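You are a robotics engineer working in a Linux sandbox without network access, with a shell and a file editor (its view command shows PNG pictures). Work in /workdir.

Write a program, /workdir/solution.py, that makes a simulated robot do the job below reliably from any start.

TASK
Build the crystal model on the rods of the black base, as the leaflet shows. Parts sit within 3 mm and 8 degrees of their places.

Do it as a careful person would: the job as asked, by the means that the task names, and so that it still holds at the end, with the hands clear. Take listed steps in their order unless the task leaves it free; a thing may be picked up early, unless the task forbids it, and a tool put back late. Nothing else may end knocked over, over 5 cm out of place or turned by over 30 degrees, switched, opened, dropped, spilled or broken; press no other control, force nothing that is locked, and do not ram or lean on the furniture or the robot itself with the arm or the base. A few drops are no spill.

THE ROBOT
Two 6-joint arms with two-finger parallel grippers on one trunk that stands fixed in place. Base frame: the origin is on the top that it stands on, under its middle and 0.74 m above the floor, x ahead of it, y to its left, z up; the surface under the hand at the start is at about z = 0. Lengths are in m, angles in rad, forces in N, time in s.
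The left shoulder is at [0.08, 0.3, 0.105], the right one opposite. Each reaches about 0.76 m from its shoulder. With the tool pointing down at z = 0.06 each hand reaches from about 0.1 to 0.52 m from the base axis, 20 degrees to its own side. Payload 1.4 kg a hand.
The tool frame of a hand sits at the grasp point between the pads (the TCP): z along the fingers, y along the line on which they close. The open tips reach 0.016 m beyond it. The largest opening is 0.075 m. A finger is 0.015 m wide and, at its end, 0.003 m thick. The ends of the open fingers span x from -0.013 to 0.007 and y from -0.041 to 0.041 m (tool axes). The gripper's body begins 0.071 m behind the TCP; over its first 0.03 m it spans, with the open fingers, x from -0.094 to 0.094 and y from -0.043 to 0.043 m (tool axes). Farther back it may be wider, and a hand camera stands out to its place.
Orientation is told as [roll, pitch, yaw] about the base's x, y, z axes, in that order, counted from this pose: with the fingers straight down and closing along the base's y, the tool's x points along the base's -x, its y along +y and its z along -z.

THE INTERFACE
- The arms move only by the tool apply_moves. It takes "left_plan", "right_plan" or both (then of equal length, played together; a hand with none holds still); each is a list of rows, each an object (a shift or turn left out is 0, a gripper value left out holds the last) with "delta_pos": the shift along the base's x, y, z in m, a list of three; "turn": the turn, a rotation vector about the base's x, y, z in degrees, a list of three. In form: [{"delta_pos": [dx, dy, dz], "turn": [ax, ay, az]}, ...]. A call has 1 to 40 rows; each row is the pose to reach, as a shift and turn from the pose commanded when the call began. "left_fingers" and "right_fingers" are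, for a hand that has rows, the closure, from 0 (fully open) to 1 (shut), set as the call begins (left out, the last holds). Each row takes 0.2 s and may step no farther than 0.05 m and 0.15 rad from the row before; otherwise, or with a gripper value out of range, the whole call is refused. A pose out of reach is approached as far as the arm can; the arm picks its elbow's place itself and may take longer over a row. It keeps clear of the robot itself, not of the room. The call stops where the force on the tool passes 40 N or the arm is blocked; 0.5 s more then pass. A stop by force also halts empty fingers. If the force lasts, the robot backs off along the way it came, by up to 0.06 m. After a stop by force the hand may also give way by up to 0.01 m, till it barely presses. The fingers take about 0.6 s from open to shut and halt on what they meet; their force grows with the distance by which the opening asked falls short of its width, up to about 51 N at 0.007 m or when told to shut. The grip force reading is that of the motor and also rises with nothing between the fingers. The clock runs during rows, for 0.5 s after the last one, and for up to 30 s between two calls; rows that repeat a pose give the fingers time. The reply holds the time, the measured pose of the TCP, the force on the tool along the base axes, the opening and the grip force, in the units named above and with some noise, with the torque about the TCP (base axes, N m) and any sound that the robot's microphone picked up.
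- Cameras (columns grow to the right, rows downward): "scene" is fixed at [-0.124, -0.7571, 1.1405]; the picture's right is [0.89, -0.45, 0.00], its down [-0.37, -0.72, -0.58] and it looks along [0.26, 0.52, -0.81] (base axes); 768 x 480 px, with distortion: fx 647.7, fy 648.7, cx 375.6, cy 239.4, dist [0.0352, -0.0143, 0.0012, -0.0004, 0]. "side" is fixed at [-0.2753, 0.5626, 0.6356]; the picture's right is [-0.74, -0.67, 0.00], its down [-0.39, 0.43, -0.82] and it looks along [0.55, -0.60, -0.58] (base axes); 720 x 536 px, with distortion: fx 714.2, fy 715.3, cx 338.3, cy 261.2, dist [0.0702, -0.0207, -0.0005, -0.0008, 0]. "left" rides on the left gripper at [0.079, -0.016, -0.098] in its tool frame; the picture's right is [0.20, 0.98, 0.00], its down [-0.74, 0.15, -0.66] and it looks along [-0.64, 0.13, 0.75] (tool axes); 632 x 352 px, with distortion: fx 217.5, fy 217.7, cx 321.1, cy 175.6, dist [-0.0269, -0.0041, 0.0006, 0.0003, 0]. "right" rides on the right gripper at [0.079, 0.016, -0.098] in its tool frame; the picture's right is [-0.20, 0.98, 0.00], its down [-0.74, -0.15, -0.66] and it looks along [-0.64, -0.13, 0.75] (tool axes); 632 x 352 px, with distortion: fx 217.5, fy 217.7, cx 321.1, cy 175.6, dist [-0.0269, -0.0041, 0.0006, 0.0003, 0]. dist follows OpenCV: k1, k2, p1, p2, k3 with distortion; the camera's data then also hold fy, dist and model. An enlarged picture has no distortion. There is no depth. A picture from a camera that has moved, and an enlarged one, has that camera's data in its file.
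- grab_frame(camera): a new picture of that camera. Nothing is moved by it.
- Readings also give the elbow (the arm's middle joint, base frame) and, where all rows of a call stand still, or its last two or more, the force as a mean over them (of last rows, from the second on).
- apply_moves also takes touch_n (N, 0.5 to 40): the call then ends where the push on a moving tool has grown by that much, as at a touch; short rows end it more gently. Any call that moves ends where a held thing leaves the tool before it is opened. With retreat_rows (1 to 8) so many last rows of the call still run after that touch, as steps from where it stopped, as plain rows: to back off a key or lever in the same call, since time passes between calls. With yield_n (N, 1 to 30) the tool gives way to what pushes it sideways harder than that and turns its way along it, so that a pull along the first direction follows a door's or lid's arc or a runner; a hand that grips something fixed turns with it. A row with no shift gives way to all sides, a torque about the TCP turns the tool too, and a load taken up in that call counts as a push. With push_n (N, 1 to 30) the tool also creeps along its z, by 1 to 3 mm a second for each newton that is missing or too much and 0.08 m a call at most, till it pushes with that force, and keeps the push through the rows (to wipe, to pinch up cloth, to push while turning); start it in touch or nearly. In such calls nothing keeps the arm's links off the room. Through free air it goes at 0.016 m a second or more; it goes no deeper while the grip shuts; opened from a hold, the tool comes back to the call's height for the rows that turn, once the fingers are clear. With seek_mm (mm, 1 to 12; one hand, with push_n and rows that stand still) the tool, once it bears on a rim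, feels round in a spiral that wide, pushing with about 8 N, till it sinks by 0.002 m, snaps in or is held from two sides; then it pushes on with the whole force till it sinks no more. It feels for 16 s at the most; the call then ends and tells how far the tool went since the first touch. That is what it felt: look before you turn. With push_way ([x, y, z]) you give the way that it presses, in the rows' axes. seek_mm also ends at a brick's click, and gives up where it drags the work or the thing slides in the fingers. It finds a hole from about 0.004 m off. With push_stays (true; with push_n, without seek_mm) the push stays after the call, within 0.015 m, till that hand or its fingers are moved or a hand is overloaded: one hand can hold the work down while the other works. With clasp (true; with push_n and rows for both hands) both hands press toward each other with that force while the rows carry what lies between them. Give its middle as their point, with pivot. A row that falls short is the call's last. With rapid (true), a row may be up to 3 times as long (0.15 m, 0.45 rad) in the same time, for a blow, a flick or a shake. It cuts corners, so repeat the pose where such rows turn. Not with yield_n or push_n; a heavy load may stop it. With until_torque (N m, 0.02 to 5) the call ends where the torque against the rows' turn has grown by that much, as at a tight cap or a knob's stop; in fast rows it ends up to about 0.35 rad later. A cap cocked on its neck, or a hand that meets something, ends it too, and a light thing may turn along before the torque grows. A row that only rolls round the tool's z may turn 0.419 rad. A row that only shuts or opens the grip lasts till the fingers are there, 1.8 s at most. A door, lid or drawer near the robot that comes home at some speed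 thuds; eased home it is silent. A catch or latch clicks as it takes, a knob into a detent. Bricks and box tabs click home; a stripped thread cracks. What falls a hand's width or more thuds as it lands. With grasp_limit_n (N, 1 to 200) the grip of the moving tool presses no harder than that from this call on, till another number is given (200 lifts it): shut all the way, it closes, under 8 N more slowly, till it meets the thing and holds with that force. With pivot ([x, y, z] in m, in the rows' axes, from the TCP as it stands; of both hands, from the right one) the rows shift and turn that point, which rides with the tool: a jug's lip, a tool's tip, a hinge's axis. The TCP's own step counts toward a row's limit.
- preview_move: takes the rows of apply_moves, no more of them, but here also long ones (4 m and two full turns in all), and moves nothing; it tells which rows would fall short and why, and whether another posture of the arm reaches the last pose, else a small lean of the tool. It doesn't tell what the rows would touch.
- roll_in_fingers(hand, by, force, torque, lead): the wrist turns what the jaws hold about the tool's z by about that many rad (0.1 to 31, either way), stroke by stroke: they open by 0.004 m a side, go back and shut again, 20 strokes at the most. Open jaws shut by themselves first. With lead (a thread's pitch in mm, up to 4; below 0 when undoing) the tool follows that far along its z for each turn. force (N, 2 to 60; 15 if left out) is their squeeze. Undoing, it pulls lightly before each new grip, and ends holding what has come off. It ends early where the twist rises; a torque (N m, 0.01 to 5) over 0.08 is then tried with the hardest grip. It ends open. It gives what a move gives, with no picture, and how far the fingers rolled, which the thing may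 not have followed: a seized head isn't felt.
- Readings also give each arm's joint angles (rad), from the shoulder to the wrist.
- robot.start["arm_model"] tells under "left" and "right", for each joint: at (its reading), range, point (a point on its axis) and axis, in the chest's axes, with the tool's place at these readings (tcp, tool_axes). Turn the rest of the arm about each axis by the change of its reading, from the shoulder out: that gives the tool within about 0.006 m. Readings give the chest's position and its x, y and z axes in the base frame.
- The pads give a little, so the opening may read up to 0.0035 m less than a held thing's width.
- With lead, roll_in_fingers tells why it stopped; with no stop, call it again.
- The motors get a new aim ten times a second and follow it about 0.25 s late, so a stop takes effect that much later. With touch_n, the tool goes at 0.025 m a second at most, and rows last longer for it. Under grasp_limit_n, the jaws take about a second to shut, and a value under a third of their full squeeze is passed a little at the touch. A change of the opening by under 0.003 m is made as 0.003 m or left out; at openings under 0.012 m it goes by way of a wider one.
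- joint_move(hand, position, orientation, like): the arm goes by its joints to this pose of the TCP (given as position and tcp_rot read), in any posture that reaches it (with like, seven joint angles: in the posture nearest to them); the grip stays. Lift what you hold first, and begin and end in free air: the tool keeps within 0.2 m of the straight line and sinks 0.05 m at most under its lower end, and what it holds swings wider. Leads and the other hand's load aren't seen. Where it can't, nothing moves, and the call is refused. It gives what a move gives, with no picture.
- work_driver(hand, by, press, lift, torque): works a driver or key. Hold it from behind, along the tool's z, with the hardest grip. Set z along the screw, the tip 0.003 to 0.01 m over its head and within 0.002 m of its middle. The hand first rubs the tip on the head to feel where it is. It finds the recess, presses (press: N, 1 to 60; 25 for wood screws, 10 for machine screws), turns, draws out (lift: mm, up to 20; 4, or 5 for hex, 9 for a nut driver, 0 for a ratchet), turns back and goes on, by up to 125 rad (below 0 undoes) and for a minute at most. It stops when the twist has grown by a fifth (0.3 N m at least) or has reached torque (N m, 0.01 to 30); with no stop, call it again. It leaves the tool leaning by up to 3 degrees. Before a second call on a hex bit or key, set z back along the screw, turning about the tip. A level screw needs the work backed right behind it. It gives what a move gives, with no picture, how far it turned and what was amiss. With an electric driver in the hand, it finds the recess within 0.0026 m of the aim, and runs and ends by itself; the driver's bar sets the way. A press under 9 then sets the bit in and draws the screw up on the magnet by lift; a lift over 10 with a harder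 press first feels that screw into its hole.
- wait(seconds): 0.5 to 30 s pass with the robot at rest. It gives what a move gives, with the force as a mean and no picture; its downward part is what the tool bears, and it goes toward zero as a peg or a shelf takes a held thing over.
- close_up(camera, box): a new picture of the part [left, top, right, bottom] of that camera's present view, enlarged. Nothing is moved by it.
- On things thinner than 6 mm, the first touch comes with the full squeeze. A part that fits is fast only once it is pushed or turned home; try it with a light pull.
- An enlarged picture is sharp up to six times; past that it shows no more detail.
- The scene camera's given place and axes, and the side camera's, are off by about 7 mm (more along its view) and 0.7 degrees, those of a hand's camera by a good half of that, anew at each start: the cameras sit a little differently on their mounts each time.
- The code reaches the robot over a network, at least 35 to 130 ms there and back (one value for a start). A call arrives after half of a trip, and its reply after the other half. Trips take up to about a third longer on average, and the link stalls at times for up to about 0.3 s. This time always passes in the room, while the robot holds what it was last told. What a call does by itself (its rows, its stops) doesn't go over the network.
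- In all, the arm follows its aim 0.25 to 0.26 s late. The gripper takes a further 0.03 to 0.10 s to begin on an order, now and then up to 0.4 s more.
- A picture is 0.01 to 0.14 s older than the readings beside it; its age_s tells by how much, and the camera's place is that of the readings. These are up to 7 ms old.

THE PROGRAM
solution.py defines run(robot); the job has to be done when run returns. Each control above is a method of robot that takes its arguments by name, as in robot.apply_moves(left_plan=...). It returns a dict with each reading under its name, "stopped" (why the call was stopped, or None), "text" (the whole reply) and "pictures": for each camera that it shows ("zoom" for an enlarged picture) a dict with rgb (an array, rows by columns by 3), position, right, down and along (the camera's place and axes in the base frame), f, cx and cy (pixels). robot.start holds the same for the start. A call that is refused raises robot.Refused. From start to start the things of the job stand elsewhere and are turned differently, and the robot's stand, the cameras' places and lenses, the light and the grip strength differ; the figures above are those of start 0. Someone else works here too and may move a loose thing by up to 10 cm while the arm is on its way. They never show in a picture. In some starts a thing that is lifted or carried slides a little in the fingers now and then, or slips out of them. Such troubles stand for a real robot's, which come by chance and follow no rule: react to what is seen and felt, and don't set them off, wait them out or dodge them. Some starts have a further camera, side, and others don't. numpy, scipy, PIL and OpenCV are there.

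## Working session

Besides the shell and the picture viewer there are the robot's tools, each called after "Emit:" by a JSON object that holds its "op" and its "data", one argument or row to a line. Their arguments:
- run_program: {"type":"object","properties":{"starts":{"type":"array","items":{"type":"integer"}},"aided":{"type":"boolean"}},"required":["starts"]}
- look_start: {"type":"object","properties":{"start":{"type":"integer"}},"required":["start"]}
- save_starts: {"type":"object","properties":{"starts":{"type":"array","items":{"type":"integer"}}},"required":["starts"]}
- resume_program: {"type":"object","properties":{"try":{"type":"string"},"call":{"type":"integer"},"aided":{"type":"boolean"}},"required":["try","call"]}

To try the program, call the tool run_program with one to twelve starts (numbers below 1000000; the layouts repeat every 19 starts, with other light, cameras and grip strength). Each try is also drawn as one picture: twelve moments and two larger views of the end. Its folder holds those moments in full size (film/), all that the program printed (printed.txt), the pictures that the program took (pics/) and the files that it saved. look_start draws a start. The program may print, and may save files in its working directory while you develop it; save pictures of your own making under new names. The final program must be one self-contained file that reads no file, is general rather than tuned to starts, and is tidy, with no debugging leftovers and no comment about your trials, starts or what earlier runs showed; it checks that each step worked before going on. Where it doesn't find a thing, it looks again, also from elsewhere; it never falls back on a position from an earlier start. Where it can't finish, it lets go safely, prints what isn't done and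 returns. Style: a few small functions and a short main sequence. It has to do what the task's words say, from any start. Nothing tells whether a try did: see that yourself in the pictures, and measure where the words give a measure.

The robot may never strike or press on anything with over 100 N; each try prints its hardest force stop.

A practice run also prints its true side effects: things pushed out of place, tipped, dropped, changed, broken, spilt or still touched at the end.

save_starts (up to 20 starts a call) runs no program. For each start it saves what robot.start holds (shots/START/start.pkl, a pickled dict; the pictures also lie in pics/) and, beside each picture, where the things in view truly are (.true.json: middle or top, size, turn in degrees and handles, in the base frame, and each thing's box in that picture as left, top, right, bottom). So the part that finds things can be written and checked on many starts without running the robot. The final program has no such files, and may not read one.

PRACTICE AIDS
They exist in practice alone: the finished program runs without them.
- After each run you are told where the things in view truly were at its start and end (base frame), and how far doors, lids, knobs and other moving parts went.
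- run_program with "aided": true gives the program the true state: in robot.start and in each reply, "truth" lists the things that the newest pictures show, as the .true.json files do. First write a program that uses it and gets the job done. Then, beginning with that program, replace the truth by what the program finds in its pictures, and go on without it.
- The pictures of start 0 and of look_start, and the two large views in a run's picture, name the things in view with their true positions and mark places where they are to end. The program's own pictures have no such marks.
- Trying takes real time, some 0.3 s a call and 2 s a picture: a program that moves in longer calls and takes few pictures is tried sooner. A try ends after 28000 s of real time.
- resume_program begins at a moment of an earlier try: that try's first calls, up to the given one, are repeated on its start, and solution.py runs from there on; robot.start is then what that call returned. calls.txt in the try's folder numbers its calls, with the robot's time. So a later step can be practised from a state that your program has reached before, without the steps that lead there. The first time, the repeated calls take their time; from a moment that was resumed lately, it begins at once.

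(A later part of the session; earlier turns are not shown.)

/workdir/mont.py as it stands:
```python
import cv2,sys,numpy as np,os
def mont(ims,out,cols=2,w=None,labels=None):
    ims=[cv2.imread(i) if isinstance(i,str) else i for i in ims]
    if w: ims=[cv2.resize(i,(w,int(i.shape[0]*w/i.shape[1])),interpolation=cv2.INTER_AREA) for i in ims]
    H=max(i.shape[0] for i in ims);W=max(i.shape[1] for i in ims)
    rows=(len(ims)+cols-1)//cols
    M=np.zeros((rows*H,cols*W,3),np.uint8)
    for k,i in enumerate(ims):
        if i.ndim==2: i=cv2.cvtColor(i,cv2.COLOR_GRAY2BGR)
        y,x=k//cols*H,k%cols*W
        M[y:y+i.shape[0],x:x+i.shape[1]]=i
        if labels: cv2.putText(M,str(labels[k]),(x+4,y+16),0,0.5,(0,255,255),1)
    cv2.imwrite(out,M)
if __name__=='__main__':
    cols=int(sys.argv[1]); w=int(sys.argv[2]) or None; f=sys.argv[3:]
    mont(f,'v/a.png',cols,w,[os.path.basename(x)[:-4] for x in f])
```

View /workdir/v/a.png

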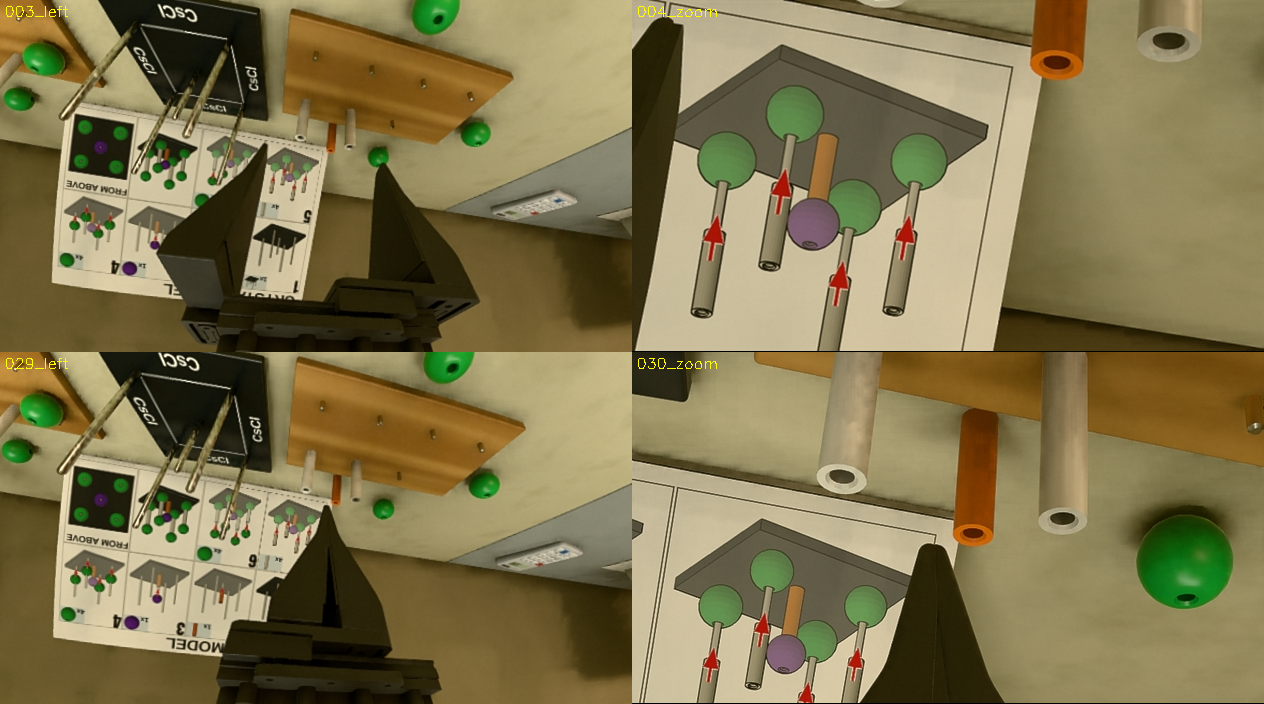

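```bash
cd /workdir; cat > t3.py <<'E'
import pickle,numpy as np
np.set_printoptions(precision=4,suppress=True,linewidth=200)
for i in range(19):
    s=pickle.load(open(f'shots/{i}/start.pkl','rb'))
    for h in ('left',):
        m=s['arm_model'][h]; R=np.array(m['tool_axes']).T; p=np.array(s[h+'_position'])
        c=s['pictures'][h]
        print(i,R.T@(c['position']-p),R.T@c['along'],R.T@c['right'],c['f'],c['cx'],c['cy'],c['rgb'].shape[:2],c['dist'][:2],s['right_tcp_rot'])
E
python3 t3.py
```

```text
0 [ 0.0785 -0.016  -0.0982] [-0.6427  0.1327  0.7547] [ 0.2019  0.9794 -0.0002] 217.5 321.1 175.6 (352, 632) [-0.0269 -0.0041] [0.01, 0.033, 0.019]
1 [ 0.0786 -0.0163 -0.0982] [-0.6434  0.1336  0.7538] [ 0.2029  0.9792 -0.0004] 217.5 321.1 175.6 (352, 632) [-0.0269 -0.0041] [0.008, 0.03, -0.002]
2 [ 0.0788 -0.0157 -0.0981] [-0.644   0.1322  0.7536] [0.2033 0.9792 0.0019] 217.5 321.1 175.6 (352, 632) [-0.0269 -0.0041] [0.007, 0.031, -0.004]
3 [ 0.0789 -0.016  -0.0982] [-0.6441  0.1318  0.7536] [0.2019 0.9794 0.0015] 217.5 321.1 175.6 (352, 632) [-0.0269 -0.0041] [0.009, 0.03, -0.005]
4 [ 0.0787 -0.0165 -0.0981] [-0.6417  0.1335  0.7553] [ 0.2035  0.9791 -0.0003] 217.5 321.1 175.6 (352, 632) [-0.0269 -0.0041] [0.007, 0.037, 0.0]
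5 [ 0.0786 -0.0162 -0.0979] [-0.6427  0.1327  0.7545] [0.2028 0.9792 0.0005] 217.5 321.1 175.6 (352, 632) [-0.0269 -0.0041] [0.007, 0.028, 0.012]
6 [ 0.0788 -0.0162 -0.0982] [-0.6433  0.1343  0.7539] [ 0.2032  0.979  -0.001 ] 217.5 321.1 175.6 (352, 632) [-0.0269 -0.0041] [0.007, 0.024, -0.007]
7 [ 0.0785 -0.016  -0.098 ] [-0.6429  0.1328  0.7543] [0.203  0.9792 0.0005] 217.5 321.1 175.6 (352, 632) [-0.0269 -0.0041] [0.007, 0.028, -0.003]
8 [ 0.0784 -0.0163 -0.098 ] [-0.6411  0.1337  0.7556] [ 0.2038  0.979  -0.0005] 217.5 321.1 175.6 (352, 632) [-0.0269 -0.0041] [0.007, 0.028, -0.001]
9 [ 0.0788 -0.0163 -0.098 ] [-0.6421  0.1315  0.7551] [0.203  0.9792 0.002 ] 217.5 321.1 175.6 (352, 632) [-0.0269 -0.0041] [0.005, 0.026, -0.003]
10 [ 0.0788 -0.0166 -0.0979] [-0.6428  0.1346  0.754 ] [ 0.2038  0.979  -0.0009] 217.5 321.1 175.6 (352, 632) [-0.0269 -0.0041] [0.007, 0.038, -0.005]
11 [ 0.0786 -0.0163 -0.098 ] [-0.6438  0.1332  0.7536] [ 0.2025  0.9793 -0.0002] 217.5 321.1 175.6 (352, 632) [-0.0269 -0.0041] [0.005, 0.033, 0.0]
12 [ 0.0786 -0.0161 -0.0981] [-0.6419  0.1342  0.755 ] [0.2048 0.9789 0.0002] 217.5 321.1 175.6 (352, 632) [-0.0269 -0.0041] [0.009, 0.033, -0.005]
13 [ 0.0786 -0.0161 -0.098 ] [-0.6425  0.1328  0.7547] [ 0.2023  0.9794 -0.0001] 217.5 321.1 175.6 (352, 632) [-0.0269 -0.0041] [0.009, 0.036, -0.005]
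14 [ 0.0784 -0.0164 -0.0978] [-0.6422  0.1329  0.7549] [0.2028 0.9792 0.0001] 217.5 321.1 175.6 (352, 632) [-0.0269 -0.0041] [0.009, 0.028, -0.002]
15 [ 0.0791 -0.0163 -0.0982] [-0.6433  0.1332  0.7539] [ 0.2027  0.9793 -0.0002] 217.5 321.1 175.6 (352, 632) [-0.0269 -0.0041] [0.007, 0.03, -0.002]
16 [ 0.0786 -0.0161 -0.098 ] [-0.6435  0.1339  0.7536] [ 0.2034  0.9792 -0.    ] 217.5 321.1 175.6 (352, 632) [-0.0269 -0.0041] [0.009, 0.028, 0.002]
17 [ 0.0788 -0.0166 -0.098 ] [-0.6424  0.1337  0.7547] [ 0.2029  0.9792 -0.0006] 217.5 321.1 175.6 (352, 632) [-0.0269 -0.0041] [0.009, 0.037, -0.002]
18 [ 0.0789 -0.0165 -0.098 ] [-0.6421  0.1343  0.7547] [ 0.2043  0.9789 -0.0005] 217.5 321.1 175.6 (352, 632) [-0.0269 -0.0041] [0.004, 0.033, 0.002]
```

```bash
cd /workdir; cat > lib0.py <<'E'
import numpy as np, cv2, pickle, time
from scipy.spatial.transform import Rotation as Rot
np.set_printoptions(precision=4,suppress=True,linewidth=200)
SIDE={'left':1,'right':-1}
DOWN=np.diag([-1.,1,-1])
def rot(v): return Rot.from_rotvec(v).as_matrix()
def rv(R): return Rot.from_matrix(R).as_rotvec()
def aim(az,tilt): return rot([0,0,az])@rot([0,-tilt,0])@DOWN
L1,L2,BETA=0.264,np.hypot(0.245,0.06),np.arctan2(0.06,0.245)
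LO=np.array([-2.5,-1.536,0.035,-1.536,-1.536,-2.059]);HI=np.array([2.5,2.059,3.054,1.536,1.536,2.059])
def ik(h,p,R):
    W=p-0.044*R[:,0]-0.1662*R[:,2]-[0.06,0.3*SIDE[h],0.105]
    yaw=np.arctan2(W[1],W[0]); M=rot([0,0,-yaw])@R
    phi=np.arctan2(M[0,2],-M[2,2]); sg=np.arcsin(M[1,2])
    N=rot([-sg,0,0])@rot([0,phi,0])@M@DOWN
    roll=np.arctan2(N[1,0],N[0,0])
    a=np.hypot(W[0],W[1])-0.02-0.074*np.sin(phi); z=W[2]+0.074*np.cos(phi)
    c=(a*a+z*z-L1*L1-L2*L2)/(2*L1*L2)
    if abs(c)>0.995: return None
    e=np.arccos(c); q2=np.arctan2(a,z)-np.arctan2(L2*np.sin(e),L1+L2*c)
    return np.array([yaw,q2,e+BETA,np.pi-phi-q2-e-BETA,sg,roll])
def fk(h,q):
    yaw,q2,q4,q5,sg,roll=q; phi=np.pi-q2-q4-q5; f=q2+q4-BETA
    a=0.02+L1*np.sin(q2)+L2*np.sin(f)+0.074*np.sin(phi); z=L1*np.cos(q2)+L2*np.cos(f)-0.074*np.cos(phi)
    R=rot([0,0,yaw])@rot([0,-phi,0])@rot([sg,0,0])@rot([0,0,roll])@DOWN
    W=np.array([0.06+a*np.cos(yaw),0.3*SIDE[h]+a*np.sin(yaw),0.105+z])
    return W+0.044*R[:,0]+0.1662*R[:,2],R
def ok(q,m=0.04): return q is not None and (q>LO+m).all() and (q<HI-m).all()
def pose(r,h): return np.array(r[h+'_position']),Rot.from_euler('xyz',r[h+'_tcp_rot']).as_matrix()@DOWN
class Bot:
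    def __init__(s,robot): s.robot=robot; s.r=robot.start; s.log=[]
    def rows(s,h,poses):
        p0,R0=pose(s.r,h)
        return [{'delta_pos':(p-p0).tolist(),'turn':np.degrees(rv(R@R0.T)).tolist()} for p,R in poses]
    def goq(s,h,q,**k):
        q0=ik(h,*pose(s.r,h)); n=1
        while True:
            P=[fk(h,q0+(q-q0)*t) for t in np.linspace(0,1,n+1)]
            if all(np.linalg.norm(a[0]-b[0])<0.045 and np.linalg.norm(rv(a[1]@b[1].T))<0.135 for a,b in zip(P,P[1:])): break
            n+=1
        s.r=s.robot.apply_moves(**{h+'_plan':s.rows(h,P[1:])},**k); return s.r
    def line(s,h,p,R,step=0.04,**k):
        p0,R0=pose(s.r,h); w=rv(R@R0.T); n=int(max(np.linalg.norm(p-p0)/step,np.linalg.norm(w)/0.13))+1
        s.r=s.robot.apply_moves(**{h+'_plan':s.rows(h,[(p0+(p-p0)*t,rot(w*t)@R0) for t in np.arange(1,n+1)/n])},**k); return s.r
    def pic(s,c,box=None,tag=None):
        r=s.robot.close_up(camera=c,box=[int(b) for b in box]) if box is not None else s.robot.grab_frame(camera=c)
        p=r['pictures']['zoom' if box is not None else c]
        s.log.append(dict(cam=c,tag=tag,pic=p,r={k:v for k,v in s.r.items() if k not in('pictures','arm_model')},truth=r.get('truth')))
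        return p
    def save(s): pickle.dump(s.log,open('log.pkl','wb'))
def proj(c,P):
    d=np.asarray(P)-c['position']; z=d@c['along']
    return np.stack([c['cx']+c['f']*(d@c['right'])/z,c['cy']+c['f']*(d@c['down'])/z],-1)
E
cat > t4.py <<'E'
from lib0 import *
s=pickle.load(open('shots/3/start.pkl','rb'))
for h in SIDE:
    p,R=pose(s,h); q=ik(h,p,R); print(q,s[h+'_joint angles'],fk(h,q)[0]-p,rv(fk(h,q)[1]@R.T), R.T-np.array(s['arm_model'][h]['tool_axes']))
# min tilt needed for radial approach
for z in (0.017,0.05,0.11,0.155,0.18):
    out=[]
    for r in (0.1,0.15,0.2,0.25,0.3,0.35,0.4,0.45,0.5,0.53,0.56,0.6,0.65):
        t=[t for t in range(-60,91) if ok(ik('left',np.array([0.06+r,0.3,z]),aim(0,np.radians(t))))]
        out.append(f'{r}:{t[0]}..{t[-1]}' if t else f'{r}:-')
    print(z,' '.join(out))
for th in (25,35,45):
  for z in (0.017,0.155):
    out=[]
    for r in (0.1,0.15,0.2,0.3,0.35,0.4,0.45,0.5,0.53,0.56,0.6):
        t=[t for t in range(0,180,2) if ok(ik('left',np.array([0.06+r,0.3,z]),aim(np.radians(t),np.radians(th))))]
        out.append(f'{r}:{t[0]}..{t[-1]}' if t else f'{r}:-')
    print('az range tilt',th,'z',z,' '.join(out))
E
python3 t4.py
```

```text
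[ 0.8223  0.0771  1.7967  1.2683  0.0064 -0.8213] [-0.822, 0.077, 0.0, 1.796, 1.269, 1.576, -0.822] [0. 0. 0.] [-0.  0. -0.] [[ 0.      0.0007  0.0003]
 [ 0.0006 -0.      0.0007]
 [-0.0003  0.0007  0.    ]]
[ 0.0069  0.4581  1.2886  1.4247  0.0094 -0.0119] [0.007, 0.457, 0.0, 1.288, 1.424, 1.562, 0.012] [-0.  0. -0.] [-0. -0.  0.] [[-0.      0.0002  0.0001]
 [ 0.0003 -0.0001  0.0005]
 [-0.      0.0004 -0.    ]]
0.017 0.1:-60..38 0.15:-56..49 0.2:-44..52 0.25:-35..57 0.3:-27..65 0.35:-19..78 0.4:-11..81 0.45:-2..84 0.5:8..88 0.53:15..90 0.56:22..90 0.6:31..90 0.65:43..90
0.05 0.1:-57..42 0.15:-45..52 0.2:-36..62 0.25:-29..64 0.3:-22..70 0.35:-14..84 0.4:-7..85 0.45:1..88 0.5:11..90 0.53:18..90 0.56:25..90 0.6:33..90 0.65:45..90
0.11 0.1:-18..50 0.15:-20..59 0.2:-18..71 0.25:-15..78 0.3:-10..82 0.35:-5..90 0.4:1..90 0.45:9..90 0.5:17..90 0.53:24..90 0.56:30..90 0.6:39..90 0.65:50..90
0.155 0.1:9..50 0.15:-1..66 0.2:-4..77 0.25:-3..89 0.3:0..90 0.35:4..90 0.4:9..90 0.45:15..90 0.5:23..90 0.53:30..90 0.56:36..90 0.6:44..90 0.65:54..90
0.18 0.1:20..50 0.15:8..70 0.2:4..81 0.25:3..90 0.3:5..90 0.35:8..90 0.4:13..90 0.45:19..90 0.5:27..90 0.53:33..90 0.56:39..90 0.6:47..90 0.65:57..90
az range tilt 25 z 0.017 0.1:0..96 0.15:0..102 0.2:0..104 0.3:0..108 0.35:0..108 0.4:0..108 0.45:0..110 0.5:0..90 0.53:0..70 0.56:0..40 0.6:-
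az range tilt 25 z 0.155 0.1:0..38 0.15:0..66 0.2:0..82 0.3:0..88 0.35:0..84 0.4:0..76 0.45:0..62 0.5:0..30 0.53:- 0.56:- 0.6:-
az range tilt 35 z 0.017 0.1:0..78 0.15:0..88 0.2:0..94 0.3:0..100 0.35:0..102 0.4:0..102 0.45:0..100 0.5:0..88 0.53:0..76 0.56:0..60 0.6:0..34
az range tilt 35 z 0.155 0.1:0..28 0.15:0..60 0.2:0..76 0.3:0..84 0.35:0..82 0.4:0..78 0.45:0..70 0.5:0..56 0.53:0..40 0.56:- 0.6:-
az range tilt 45 z 0.017 0.1:12..52 0.15:0..74 0.2:0..84 0.3:0..92 0.35:0..94 0.4:0..96 0.45:0..94 0.5:0..84 0.53:0..78 0.56:0..68 0.6:0..52
az range tilt 45 z 0.155 0.1:0..12 0.15:0..50 0.2:0..68 0.3:0..80 0.35:0..80 0.4:0..78 0.45:0..72 0.5:0..64 0.53:0..56 0.56:0..44 0.6:0..18
```

```bash
cd /workdir; cat > e1.py <<'E'
def campose(h,p,R):
    s=SIDE[h]; return dict(position=p+R@[0.0787,-0.0162*s,-0.0981],along=R@[-0.6427,0.1333*s,0.7545],right=R@[0.2031*s,0.9792,0],down=R@[-0.7388,0.1532*s,-0.6563],f=217.5,cx=321,cy=175.6)
def run(robot):
    b=Bot(robot); rng=np.random.default_rng(1)
    base=np.array([t['centre'] for t in robot.start['truth'] if t['name']=='model base'][0]); base[2]=0.012
    for h in SIDE:
        p,R=pose(b.r,h); b.line(h,np.array([p[0]-0.08,p[1],0.2]),aim(0,0.3))
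    park={h:ik(h,np.array([0.22,0.5*SIDE[h],0.22]),aim(0.9*SIDE[h],0.3)) for h in SIDE}
    for h in SIDE: b.goq(h,park[h])
    for h in SIDE:
        n=0; q0=park[h]
        while n<22:
            p=np.array([rng.uniform(0.15,0.42),base[1]+SIDE[h]*rng.uniform(-0.1,0.3),rng.uniform(0.17,0.27)])
            R=rot(rng.normal(size=3)*0.25)@aim(rng.uniform(-2,2),rng.uniform(-0.4,0.6)); q=ik(h,p,R)
            if not ok(q,0.08) or p[1]*SIDE[h]<-0.1: continue
            c=campose(h,p,R); C=base+[[.07,.07,0],[.07,-.07,0],[-.07,.07,0],[-.07,-.07,0]]
            if ((C-c['position'])@c['along']).min()<0.1: continue
            u=proj(c,C)
            if u[:,0].min()<20 or u[:,0].max()>612 or u[:,1].min()<10 or u[:,1].max()>150: continue
            P=[fk(h,q0+(q-q0)*t) for t in np.linspace(0,1,12)]
            if min(min(a[2],campose(h,a,B)['position'][2]-0.02) for a,B in P)<0.165 or max(a[0] for a,B in P)>0.43: continue
            t=time.time(); b.goq(h,q); q0=q; n+=1
            p1,R1=pose(b.r,h); print(h,n,q.round(2),'err',((p1-p)*1000).round(1),np.degrees(rv(R1@R.T)).round(1),b.r['stopped'],round(time.time()-t,1))
            b.pic(h,tag='cal')
            u=proj(campose(h,p1,R1),np.vstack([C,base+0.65*(C-base)+[0,0,0.121]])); lo=np.maximum(u.min(0)-20,0);hi=np.minimum(u.max(0)+20,[632,352])
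            b.pic(h,[*lo,*hi],tag='calz')
        b.goq(h,park[h])
    b.goq('right',ik('right',np.array([0.25,-0.13,0.25]),aim(0.9,0.7)))
    for az,t in ((0,0),(-0.6,0.0),(-1.2,0.2),(0.6,0.2),(-0.6,0.8)):
        p=np.array([0.3,0.08,0.2]);q=ik('left',p,aim(az,t))
        if not ok(q,0): continue
        b.goq('left',q); b.pic('right',tag='grip')
        for c in ('scene','side'):
            u=proj(robot.start['pictures'][c],p+[0,0,0.08]); w=robot.start['pictures'][c]['f']*0.15/np.linalg.norm(robot.start['pictures'][c]['position']-p)
            b.pic(c,[*np.maximum(u-w,0),*(u+w)],tag='grip')
    b.save()
E
cat lib0.py e1.py > solution.py
```

```text
(no output)
```

Emit:
{"op": "run_program", "data": {
  "starts": [24,32],
  "aided": true
}}

```text
start 24: the program ran to its end; ended at 115 s after 147 calls; force stops 0; side effects: none; picture: runs/004_start24/film.png
truly, at the start (base frame, m): model base middle [0.4, 0.022, 0.067], turned -94.0 degrees; green ball middle [0.504, 0.231, 0.017], turned 107.0 degrees; green ball middle [0.396, 0.455, 0.017], turned 110.0 degrees; white spacer middle [0.417, 0.185, 0.04], turned -91.0 degrees; green ball middle [0.356, 0.125, 0.017], turned 4.0 degrees; green ball middle [0.272, 0.326, 0.017], turned -144.0 degrees; white spacer middle [0.419, 0.245, 0.04], turned -91.0 degrees; green ball middle [0.279, -0.277, 0.017], turned 23.0 degrees; green ball middle [0.507, -0.257, 0.017], turned 174.0 degrees; white spacer middle [0.401, -0.234, 0.04], turned -93.0 degrees; green ball middle [0.282, -0.032, 0.017], turned 100.0 degrees; green ball middle [0.276, -0.345, 0.017], turned -40.0 degrees; white spacer middle [0.404, -0.174, 0.04], turned -93.0 degrees; orange spacer middle [0.484, 0.131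, 0.023], turned 38.0 degrees; purple ball middle [0.411, -0.368, 0.015], turned 56.0 degrees; peg board middle [0.384, 0.276, 0.012], turned -91.0 degrees
truly, at the end (base frame, m): model base middle [0.4, 0.022, 0.067], turned -94.0 degrees; green ball middle [0.504, 0.231, 0.017], turned 107.0 degrees; green ball middle [0.396, 0.455, 0.017], turned 110.0 degrees; white spacer middle [0.417, 0.185, 0.04], turned -91.0 degrees; green ball middle [0.356, 0.125, 0.017], turned 4.0 degrees; green ball middle [0.272, 0.326, 0.017], turned -144.0 degrees; white spacer middle [0.419, 0.245, 0.04], turned -91.0 degrees; green ball middle [0.279, -0.277, 0.017], turned 23.0 degrees; green ball middle [0.507, -0.257, 0.017], turned 174.0 degrees; white spacer middle [0.401, -0.234, 0.04], turned -93.0 degrees; green ball middle [0.282, -0.032, 0.017], turned 100.0 degrees; green ball middle [0.276, -0.345, 0.017], turned -40.0 degrees; white spacer middle [0.404, -0.174, 0.04], turned -93.0 degrees; orange spacer middle [0.484, 0.131, 0.023], turned 38.0 degrees; purple ball middle [0.411, -0.368, 0.015], turned 56.0 degrees; peg board middle [0.367, -0.203, 0.012], turned -93.0 degrees
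.5
left 18 [-0.84 -0.09  1.57  1.19  0.15  0.41] err [-2.8  4.7  1.3] [ 0.2  0.8 -0.6] None 1.8
left 19 [-0.47 -0.42  1.98  1.17  0.19  0.22] err [-0.1 -3.6  0.5] [-0.   0.   0.5] None 1.7
left 20 [-0.47 -0.42  1.94  1.21  0.12  0.41] err [ 0.   2.3 -6.4] [ 1.2  0.1 -0.3] None 1.2
left 21 [-0.85 -0.28  1.66  1.33  0.09 -0.31] err [1.4 2.1 3.8] [-1.2  0.5  1.2] None 2.5
left 22 [-0.62  0.22  1.18  1.45 -0.31 -0.17] err [-2.  -0.9  1.5] [ 0.2 -0.8 -1.6] None 1.2
right 1 [ 0.09 -0.24  1.69  1.11  0.2   0.68] err [-1.  -1.1 -0.4] [-0.2  0.5 -1.7] None 4.2
right 2 [ 0.99 -0.09  1.77  0.68 -0.03 -0.5 ] err [ 1.4 -1.   3.7] [ 0.3 -1.   0.7] None 2.7
right 3 [ 1.05 -0.1   1.57  1.31 -0.18 -0.04] err [-0.5  1.3 -3.6] [ 0.1  0.5 -0.9] None 1.6
right 4 [-0.24 -0.65  2.03  1.39  0.78  0.2 ] err [1.1 1.5 1.8] [-0.9 -1.1  0.4] None 2.1
right 5 [ 0.01 -0.7   2.19  1.27  0.59 -0.63] err [-2.4  0.5  1.6] [ 0.5  0.4 -0.1] None 2.4
right 6 [0.84 0.06 1.21 1.45 0.01 0.57] err [ 0.9 -1.8 -3.2] [ 0.6  0.4 -0.7] None 4.4
right 7 [ 0.   -0.68  2.05  1.06  0.46  0.66] err [-1.8  1.3  0.7] [-1.1  0.1  0.4] None 2.2
right 8 [ 0.85 -0.59  1.82  1.27  0.12  0.72] err [ 2.6  1.  -1.8] [ 0.8  0.1 -0.4] None 2.1
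right 9 [ 0.46 -0.09  1.56  1.35  0.18 -0.31] err [-1.8 -0.2 -0.4] [-0.2 -0.6  1.3] None 3.0
right 10 [ 1.19 -0.12  1.59  1.21 -0.4  -0.05] err [ 0.1  0.  -0.5] [ 0.1  1.3 -1.2] None 2.5
right 11 [ 0.58 -0.39  1.7   1.21  0.1   0.89] err [-0.1  1.8  3.9] [ 0.5 -0.6  0.3] None 1.5
right 12 [ 0.02 -0.56  1.91  1.3   0.32  0.89] err [ 4.4 -0.8  1.4] [-0.4 -1.2  0.5] None 1.8
right 13 [0.67 0.24 1.36 1.19 0.23 0.01] err [-6.4 -6.8 -1.5] [ 0.3  1.1 -0. ] None 2.2
right 14 [ 1.19  0.31  1.2   1.4  -0.54 -1.49] err [ 3.9  3.8 -1.1] [ 0.5  0.2 -0. ] None 2.4
right 15 [ 0.7  -0.16  1.64  1.22  0.03 -0.1 ] err [-2.8  2.6  0.2] [-0.2 -0.4 -0.1] None 2.4
right 16 [ 1.41 -0.28  1.85  0.92 -0.44 -0.59] err [ 0.  -1.3 -1.1] [-0.3 -0.2  0.3] None 1.2
right 17 [ 0.47 -0.25  1.57  1.41  0.23  0.02] err [ 1.4 -1.2 -1.8] [ 0.4 -0.7 -0.7] None 1.7
right 18 [ 1.08 -0.62  2.2   0.79 -0.34 -0.66] err [ 0.  -0.1  4.2] [-0.3  0.8  0.6] None 1.6
right 19 [ 1.3  -0.17  1.52  1.39 -0.33 -0.63] err [-0.1  0.6 -2.9] [ 0.8  0.2 -0.6] None 1.6
right 20 [ 1.43 -0.39  1.76  1.3  -0.63 -1.29] err [0.5 0.  0.8] [-1.  -0.1  0.5] None 2.0
right 21 [ 0.34 -0.56  1.9   1.31  0.24 -0.23] err [2.1 2.9 2.5] [ 0.2 -0.8 -0.5] None 1.8
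right 22 [ 1.1  -0.21  1.68  1.39 -0.3  -1.25] err [-2.8 -0.4 -4. ] [0.6 0.6 0.3] None 1.6

start 32: the program ran to its end; ended at 121 s after 147 calls; force stops 0; side effects: none; picture: runs/004_start32/film.png
truly, at the start (base frame, m): model base middle [0.421, -0.09, 0.067], turned -91.0 degrees; green ball middle [0.275, 0.259, 0.017], turned 124.0 degrees; green ball middle [0.441, 0.228, 0.029], turned 178.0 degrees; white spacer middle [0.448, 0.112, 0.04], turned -99.0 degrees; green ball middle [0.513, 0.195, 0.017], turned 5.0 degrees; green ball middle [0.29, 0.124, 0.017], turned -14.0 degrees; white spacer middle [0.458, 0.171, 0.04], turned -99.0 degrees; green ball middle [0.299, -0.197, 0.017], turned 80.0 degrees; green ball middle [0.508, -0.34, 0.017], turned 35.0 degrees; white spacer middle [0.416, -0.397, 0.04], turned -94.0 degrees; green ball middle [0.288, -0.078, 0.017], turned -55.0 degrees; green ball middle [0.405, -0.459, 0.029], turned -59.0 degrees; white spacer middle [0.421, -0.337, 0.04], turned -94.0 degrees; orange spacer middle [0.46, 0.033, 0.023], turned 63.0 degrees; purple ball middle [0.375, -0.313, 0.027], turned -103.0 degrees; peg board middle [0.384, -0.364, 0.012], turned -94.0 degrees
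truly, at the end (base frame, m): model base middle [0.421, -0.09, 0.067], turned -91.0 degrees; green ball middle [0.275, 0.259, 0.017], turned 124.0 degrees; green ball middle [0.441, 0.228, 0.029], turned 178.0 degrees; white spacer middle [0.448, 0.112, 0.04], turned -99.0 degrees; green ball middle [0.513, 0.195, 0.017], turned 5.0 degrees; green ball middle [0.29, 0.124, 0.017], turned -14.0 degrees; white spacer middle [0.458, 0.171, 0.04], turned -99.0 degrees; green ball middle [0.299, -0.197, 0.017], turned 80.0 degrees; green ball middle [0.508, -0.34, 0.017], turned 35.0 degrees; white spacer middle [0.416, -0.397, 0.04], turned -94.0 degrees; green ball middle [0.288, -0.078, 0.017], turned -55.0 degrees; green ball middle [0.405, -0.459, 0.029], turned -59.0 degrees; white spacer middle [0.421, -0.337, 0.04], turned -94.0 degrees; orange spacer middle [0.46, 0.033, 0.023], turned 63.0 degrees; purple ball middle [0.375, -0.313, 0.027], turned -103.0 degrees; peg board middle [0.428, 0.206, 0.012], turned -99.0 degrees
t 18 [-0.85  0.46  0.77  1.36 -0.35  0.35] err [ 0.5 -3.9  4.9] [ 0.3 -0.7  1. ] None 1.9
left 19 [-0.65  0.06  1.35  1.31 -0.25 -0.34] err [ 1.5 -5.  -5.1] [ 0.3  1.1 -0.5] None 1.9
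left 20 [-1.05  0.28  1.16  1.27  0.24  0.6 ] err [-5.2 10.5  1.2] [ 0.8 -0.3 -0.2] None 2.4
left 21 [-1.   -0.5   1.78  1.28  0.09  1.49] err [ 7.4 -7.1  2.4] [-0.3 -0.7  0.5] None 1.9
left 22 [-0.87 -0.12  1.76  1.2   0.33  0.61] err [-5.4 -0.1  0.5] [-0.4 -0.   0.5] None 1.9
right 1 [ 0.23 -0.47  1.97  1.25 -0.16 -0.23] err [ 2.6  3.  -0.3] [0.5 0.7 0.8] None 3.7
right 2 [ 0.87 -0.27  1.82  1.12 -0.31  0.32] err [-1.7 -5.4 -5.2] [ 0.3  0.6 -0.8] None 2.4
right 3 [ 1.16 -0.48  1.79  1.38 -0.61 -0.4 ] err [3.3 6.2 0.9] [-0.7 -0.3  0.8] None 1.3
right 4 [ 1.17 -0.12  1.76  0.91 -0.42 -0.81] err [-1.  -9.2  5. ] [-0.7 -0.8 -0.6] None 1.6
right 5 [-0.38 -0.15  1.59  1.25  0.44  1.11] err [-0.5  4.8 -6.5] [ 0.1  1.4 -0.9] None 3.4
right 6 [ 0.69 -0.41  2.    0.79  0.18 -0.29] err [-0.   0.3  5.3] [ 0.2 -0.8  0.3] None 2.6
right 7 [ 1.05 -0.2   1.58  1.44 -0.23 -0.04] err [ 0.6 -0.1 -2. ] [ 0.5 -0.2 -0.4] None 2.6
right 8 [-0.7  -0.39  1.87  1.45  0.8   1.44] err [ 3.5 -3.3  3.8] [-1.2 -0.3 -0.1] None 3.2
right 9 [ 0.84 -0.12  1.73  1.45 -0.15 -1.94] err [-4.1  2.6 -3.8] [ 0.2 -0.5  0.1] None 5.9
right 10 [ 0.93 -0.49  1.84  1.25 -0.27  0.2 ] err [0.7 2.2 3.6] [ 1.   0.4 -0.4] None 4.2
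right 11 [-0.07 -0.44  1.7   1.42  0.45  1.47] err [-2.5 -3.8 -3.5] [-0.6 -0.5 -0.3] None 2.0
right 12 [ 1.03 -0.11  1.68  1.26 -0.5  -1.31] err [ 2.3 -2.6 -0.3] [-0.8  0.3  0.7] None 3.7
right 13 [ 0.25 -0.33  1.76  1.33  0.21  0.32] err [4.4 7.7 4. ] [ 0.8 -0.8 -0.9] None 2.1
right 14 [ 1.26 -0.69  2.06  1.07 -0.35 -0.47] err [-3.9 -2.8  2.6] [0.1 0.6 1.2] None 1.7
right 15 [ 0.39 -0.95  2.28  0.99  0.16 -0.18] err [ 0.3 -0.7 -2.5] [-0.3 -0.  -0.9] None 1.6
right 16 [ 1.21 -0.78  1.91  1.41 -0.52 -1.06] err [ 1.9  1.7 -4.4] [ 0.  -0.1  1. ] None 1.2
right 17 [ 1.3   0.12  1.55  1.24 -0.58 -0.53] err [-3.6 -2.3  0.6] [-0.1  0.5 -1.3] None 1.6
right 18 [ 0.7  -0.55  1.89  1.43 -0.17 -0.87] err [6.1 3.9 4.3] [-0.4 -1.8  0.5] None 2.9
right 19 [ 0.93 -0.33  1.59  1.36 -0.05 -0.26] err [-5.3 -5.4 -6.2] [-1.2  1.  -1.4] None 2.0
right 20 [ 0.8  -0.35  1.93  0.94  0.02  0.01] err [-1.3  2.   4.9] [ 0.5 -0.3  0.4] None 1.1
right 21 [-0.3  -0.38  1.9   1.11  0.42  0.94] err [ 1.4 -1.5 -3.8] [0.1 0.7 0.3] None 2.0
right 22 [ 0.39 -0.3   1.67  1.25  0.25  0.02] err [-2.5  2.4 -2.2] [ 0.1 -0.8  0.5] None 1.3
```

```bash
cd /workdir; ls runs; cat runs/*start24/printed.txt
```

```text
002_start6
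003_start6
004_start24
004_start32
left 1 [-1.22 -0.29  1.85  1.24  0.48  1.02] err [ 1.  -0.7  0.5] [ 0.2  0.6 -0.3] None 3.7
left 2 [-0.29  0.07  1.4   1.22 -0.2  -0.78] err [-3.4  2.5  1.4] [-0.3 -0.1  0.2] None 3.2
left 3 [-0.68  0.43  1.06  1.41 -0.05  0.52] err [1.5 1.3 1.8] [-0.4 -0.7 -0.2] None 1.9
left 4 [-0.48 -0.75  2.02  1.32  0.05 -0.26] err [ 0.7 -3.6 -2.1] [-0.1  0.7 -0. ] None 1.7
left 5 [-0.23  0.08  1.48  1.36 -0.36 -1.38] err [-1.7  1.  -1.2] [ 0.3 -0.9  0.2] None 2.3
left 6 [-0.78 -0.21  1.53  1.38 -0.06 -0.48] err [ 5.9 -0.6 -0.4] [-0.8 -0.1 -0.5] None 1.7
left 7 [-0.45 -0.54  1.98  0.95 -0.5   0.49] err [-2.1  0.8  2.1] [ 0.6  0.4 -0.4] None 2.0
left 8 [-0.95 -0.35  1.83  1.02 -0.02  0.09] err [-0.5  0.7 -3. ] [-1.2  0.8  0.9] None 2.3
left 9 [-0.53 -0.14  1.69  1.07 -0.07 -1.05] err [-2.7  0.1  1.7] [ 0.5 -0.9 -0.2] None 2.1
left 10 [-1.2  -0.15  1.86  0.76  0.3   0.56] err [ 1.3 -0.9  4.6] [-0.4 -0.  -1. ] None 2.6
left 11 [-0.65 -0.57  1.89  1.32 -0.26 -0.29] err [ 2.3 -1.9 -0.8] [-0.1 -0.8  0.6] None 2.1
left 12 [-0.8   0.04  1.33  1.28 -0.05  0.53] err [-2.6  6.8 -3. ] [-0.   1.1 -0.3] None 1.7
left 13 [-1.25  0.13  1.51  1.28  0.43  0.3 ] err [ 2.5 -7.1  5.3] [-2.1 -0.4  0.6] None 2.2
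left 14 [-0.4  -0.07  1.55  1.3  -0.44 -0.39] err [ 2.5 -1.3 -6.2] [ 1.6 -0.6 -1. ] None 1.9
left 15 [-1.16 -0.38  1.81  1.29  0.62  0.76] err [-1.4  0.   1. ] [-0.7  0.  -0.4] None 2.1
left 16 [-0.62  0.14  1.2   1.35 -0.47  0.13] err [-3.4  2.5 -0.5] [ 0.5 -0.5  0.2] None 2.0
left 17 [-0.28 -0.1   1.49  1.44 -0.38 -0.7 ] err [ 3.8 -3.2 -0.1] [-0.6  0.2 -0.1] None 1.5
left 18 [-0.84 -0.09  1.57  1.19  0.15  0.41] err [-2.8  4.7  1.3] [ 0.2  0.8 -0.6] None 1.8
left 19 [-0.47 -0.42  1.98  1.17  0.19  0.22] err [-0.1 -3.6  0.5] [-0.   0.   0.5] None 1.7
left 20 [-0.47 -0.42  1.94  1.21  0.12  0.41] err [ 0.   2.3 -6.4] [ 1.2  0.1 -0.3] None 1.2
left 21 [-0.85 -0.28  1.66  1.33  0.09 -0.31] err [1.4 2.1 3.8] [-1.2  0.5  1.2] None 2.5
left 22 [-0.62  0.22  1.18  1.45 -0.31 -0.17] err [-2.  -0.9  1.5] [ 0.2 -0.8 -1.6] None 1.2
right 1 [ 0.09 -0.24  1.69  1.11  0.2   0.68] err [-1.  -1.1 -0.4] [-0.2  0.5 -1.7] None 4.2
right 2 [ 0.99 -0.09  1.77  0.68 -0.03 -0.5 ] err [ 1.4 -1.   3.7] [ 0.3 -1.   0.7] None 2.7
right 3 [ 1.05 -0.1   1.57  1.31 -0.18 -0.04] err [-0.5  1.3 -3.6] [ 0.1  0.5 -0.9] None 1.6
right 4 [-0.24 -0.65  2.03  1.39  0.78  0.2 ] err [1.1 1.5 1.8] [-0.9 -1.1  0.4] None 2.1
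right 5 [ 0.01 -0.7   2.19  1.27  0.59 -0.63] err [-2.4  0.5  1.6] [ 0.5  0.4 -0.1] None 2.4
right 6 [0.84 0.06 1.21 1.45 0.01 0.57] err [ 0.9 -1.8 -3.2] [ 0.6  0.4 -0.7] None 4.4
right 7 [ 0.   -0.68  2.05  1.06  0.46  0.66] err [-1.8  1.3  0.7] [-1.1  0.1  0.4] None 2.2
right 8 [ 0.85 -0.59  1.82  1.27  0.12  0.72] err [ 2.6  1.  -1.8] [ 0.8  0.1 -0.4] None 2.1
right 9 [ 0.46 -0.09  1.56  1.35  0.18 -0.31] err [-1.8 -0.2 -0.4] [-0.2 -0.6  1.3] None 3.0
right 10 [ 1.19 -0.12  1.59  1.21 -0.4  -0.05] err [ 0.1  0.  -0.5] [ 0.1  1.3 -1.2] None 2.5
right 11 [ 0.58 -0.39  1.7   1.21  0.1   0.89] err [-0.1  1.8  3.9] [ 0.5 -0.6  0.3] None 1.5
right 12 [ 0.02 -0.56  1.91  1.3   0.32  0.89] err [ 4.4 -0.8  1.4] [-0.4 -1.2  0.5] None 1.8
right 13 [0.67 0.24 1.36 1.19 0.23 0.01] err [-6.4 -6.8 -1.5] [ 0.3  1.1 -0. ] None 2.2
right 14 [ 1.19  0.31  1.2   1.4  -0.54 -1.49] err [ 3.9  3.8 -1.1] [ 0.5  0.2 -0. ] None 2.4
right 15 [ 0.7  -0.16  1.64  1.22  0.03 -0.1 ] err [-2.8  2.6  0.2] [-0.2 -0.4 -0.1] None 2.4
right 16 [ 1.41 -0.28  1.85  0.92 -0.44 -0.59] err [ 0.  -1.3 -1.1] [-0.3 -0.2  0.3] None 1.2
right 17 [ 0.47 -0.25  1.57  1.41  0.23  0.02] err [ 1.4 -1.2 -1.8] [ 0.4 -0.7 -0.7] None 1.7
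right 18 [ 1.08 -0.62  2.2   0.79 -0.34 -0.66] err [ 0.  -0.1  4.2] [-0.3  0.8  0.6] None 1.6
right 19 [ 1.3  -0.17  1.52  1.39 -0.33 -0.63] err [-0.1  0.6 -2.9] [ 0.8  0.2 -0.6] None 1.6
right 20 [ 1.43 -0.39  1.76  1.3  -0.63 -1.29] err [0.5 0.  0.8] [-1.  -0.1  0.5] None 2.0
right 21 [ 0.34 -0.56  1.9   1.31  0.24 -0.23] err [2.1 2.9 2.5] [ 0.2 -0.8 -0.5] None 1.8
right 22 [ 1.1  -0.21  1.68  1.39 -0.3  -1.25] err [-2.8 -0.4 -4. ] [0.6 0.6 0.3] None 1.6
```

```bash
cd /workdir; ls runs/004_start24; cat > t5.py <<'E'
from lib0 import *
from mont import mont
L=pickle.load(open('runs/004_start24/log.pkl','rb'))
G=[l for l in L if l['tag']=='grip']
ims=[np.clip((l['pic']['rgb'][:,:,::-1]/255.)**0.55*255,0,255).astype(np.uint8) for l in G]
print([ (l['cam'],i.shape) for l,i in zip(G,ims)])
mont(ims[:12],'v/a.png',3,600)
E
python3 t5.py
```

```text
calls.txt
film
film.png
log.pkl
pics
printed.txt
solution.py
[('right', (352, 632, 3)), ('scene', (480, 768, 3)), ('side', (540, 720, 3)), ('right', (352, 632, 3)), ('scene', (480, 768, 3)), ('side', (540, 720, 3))]
```

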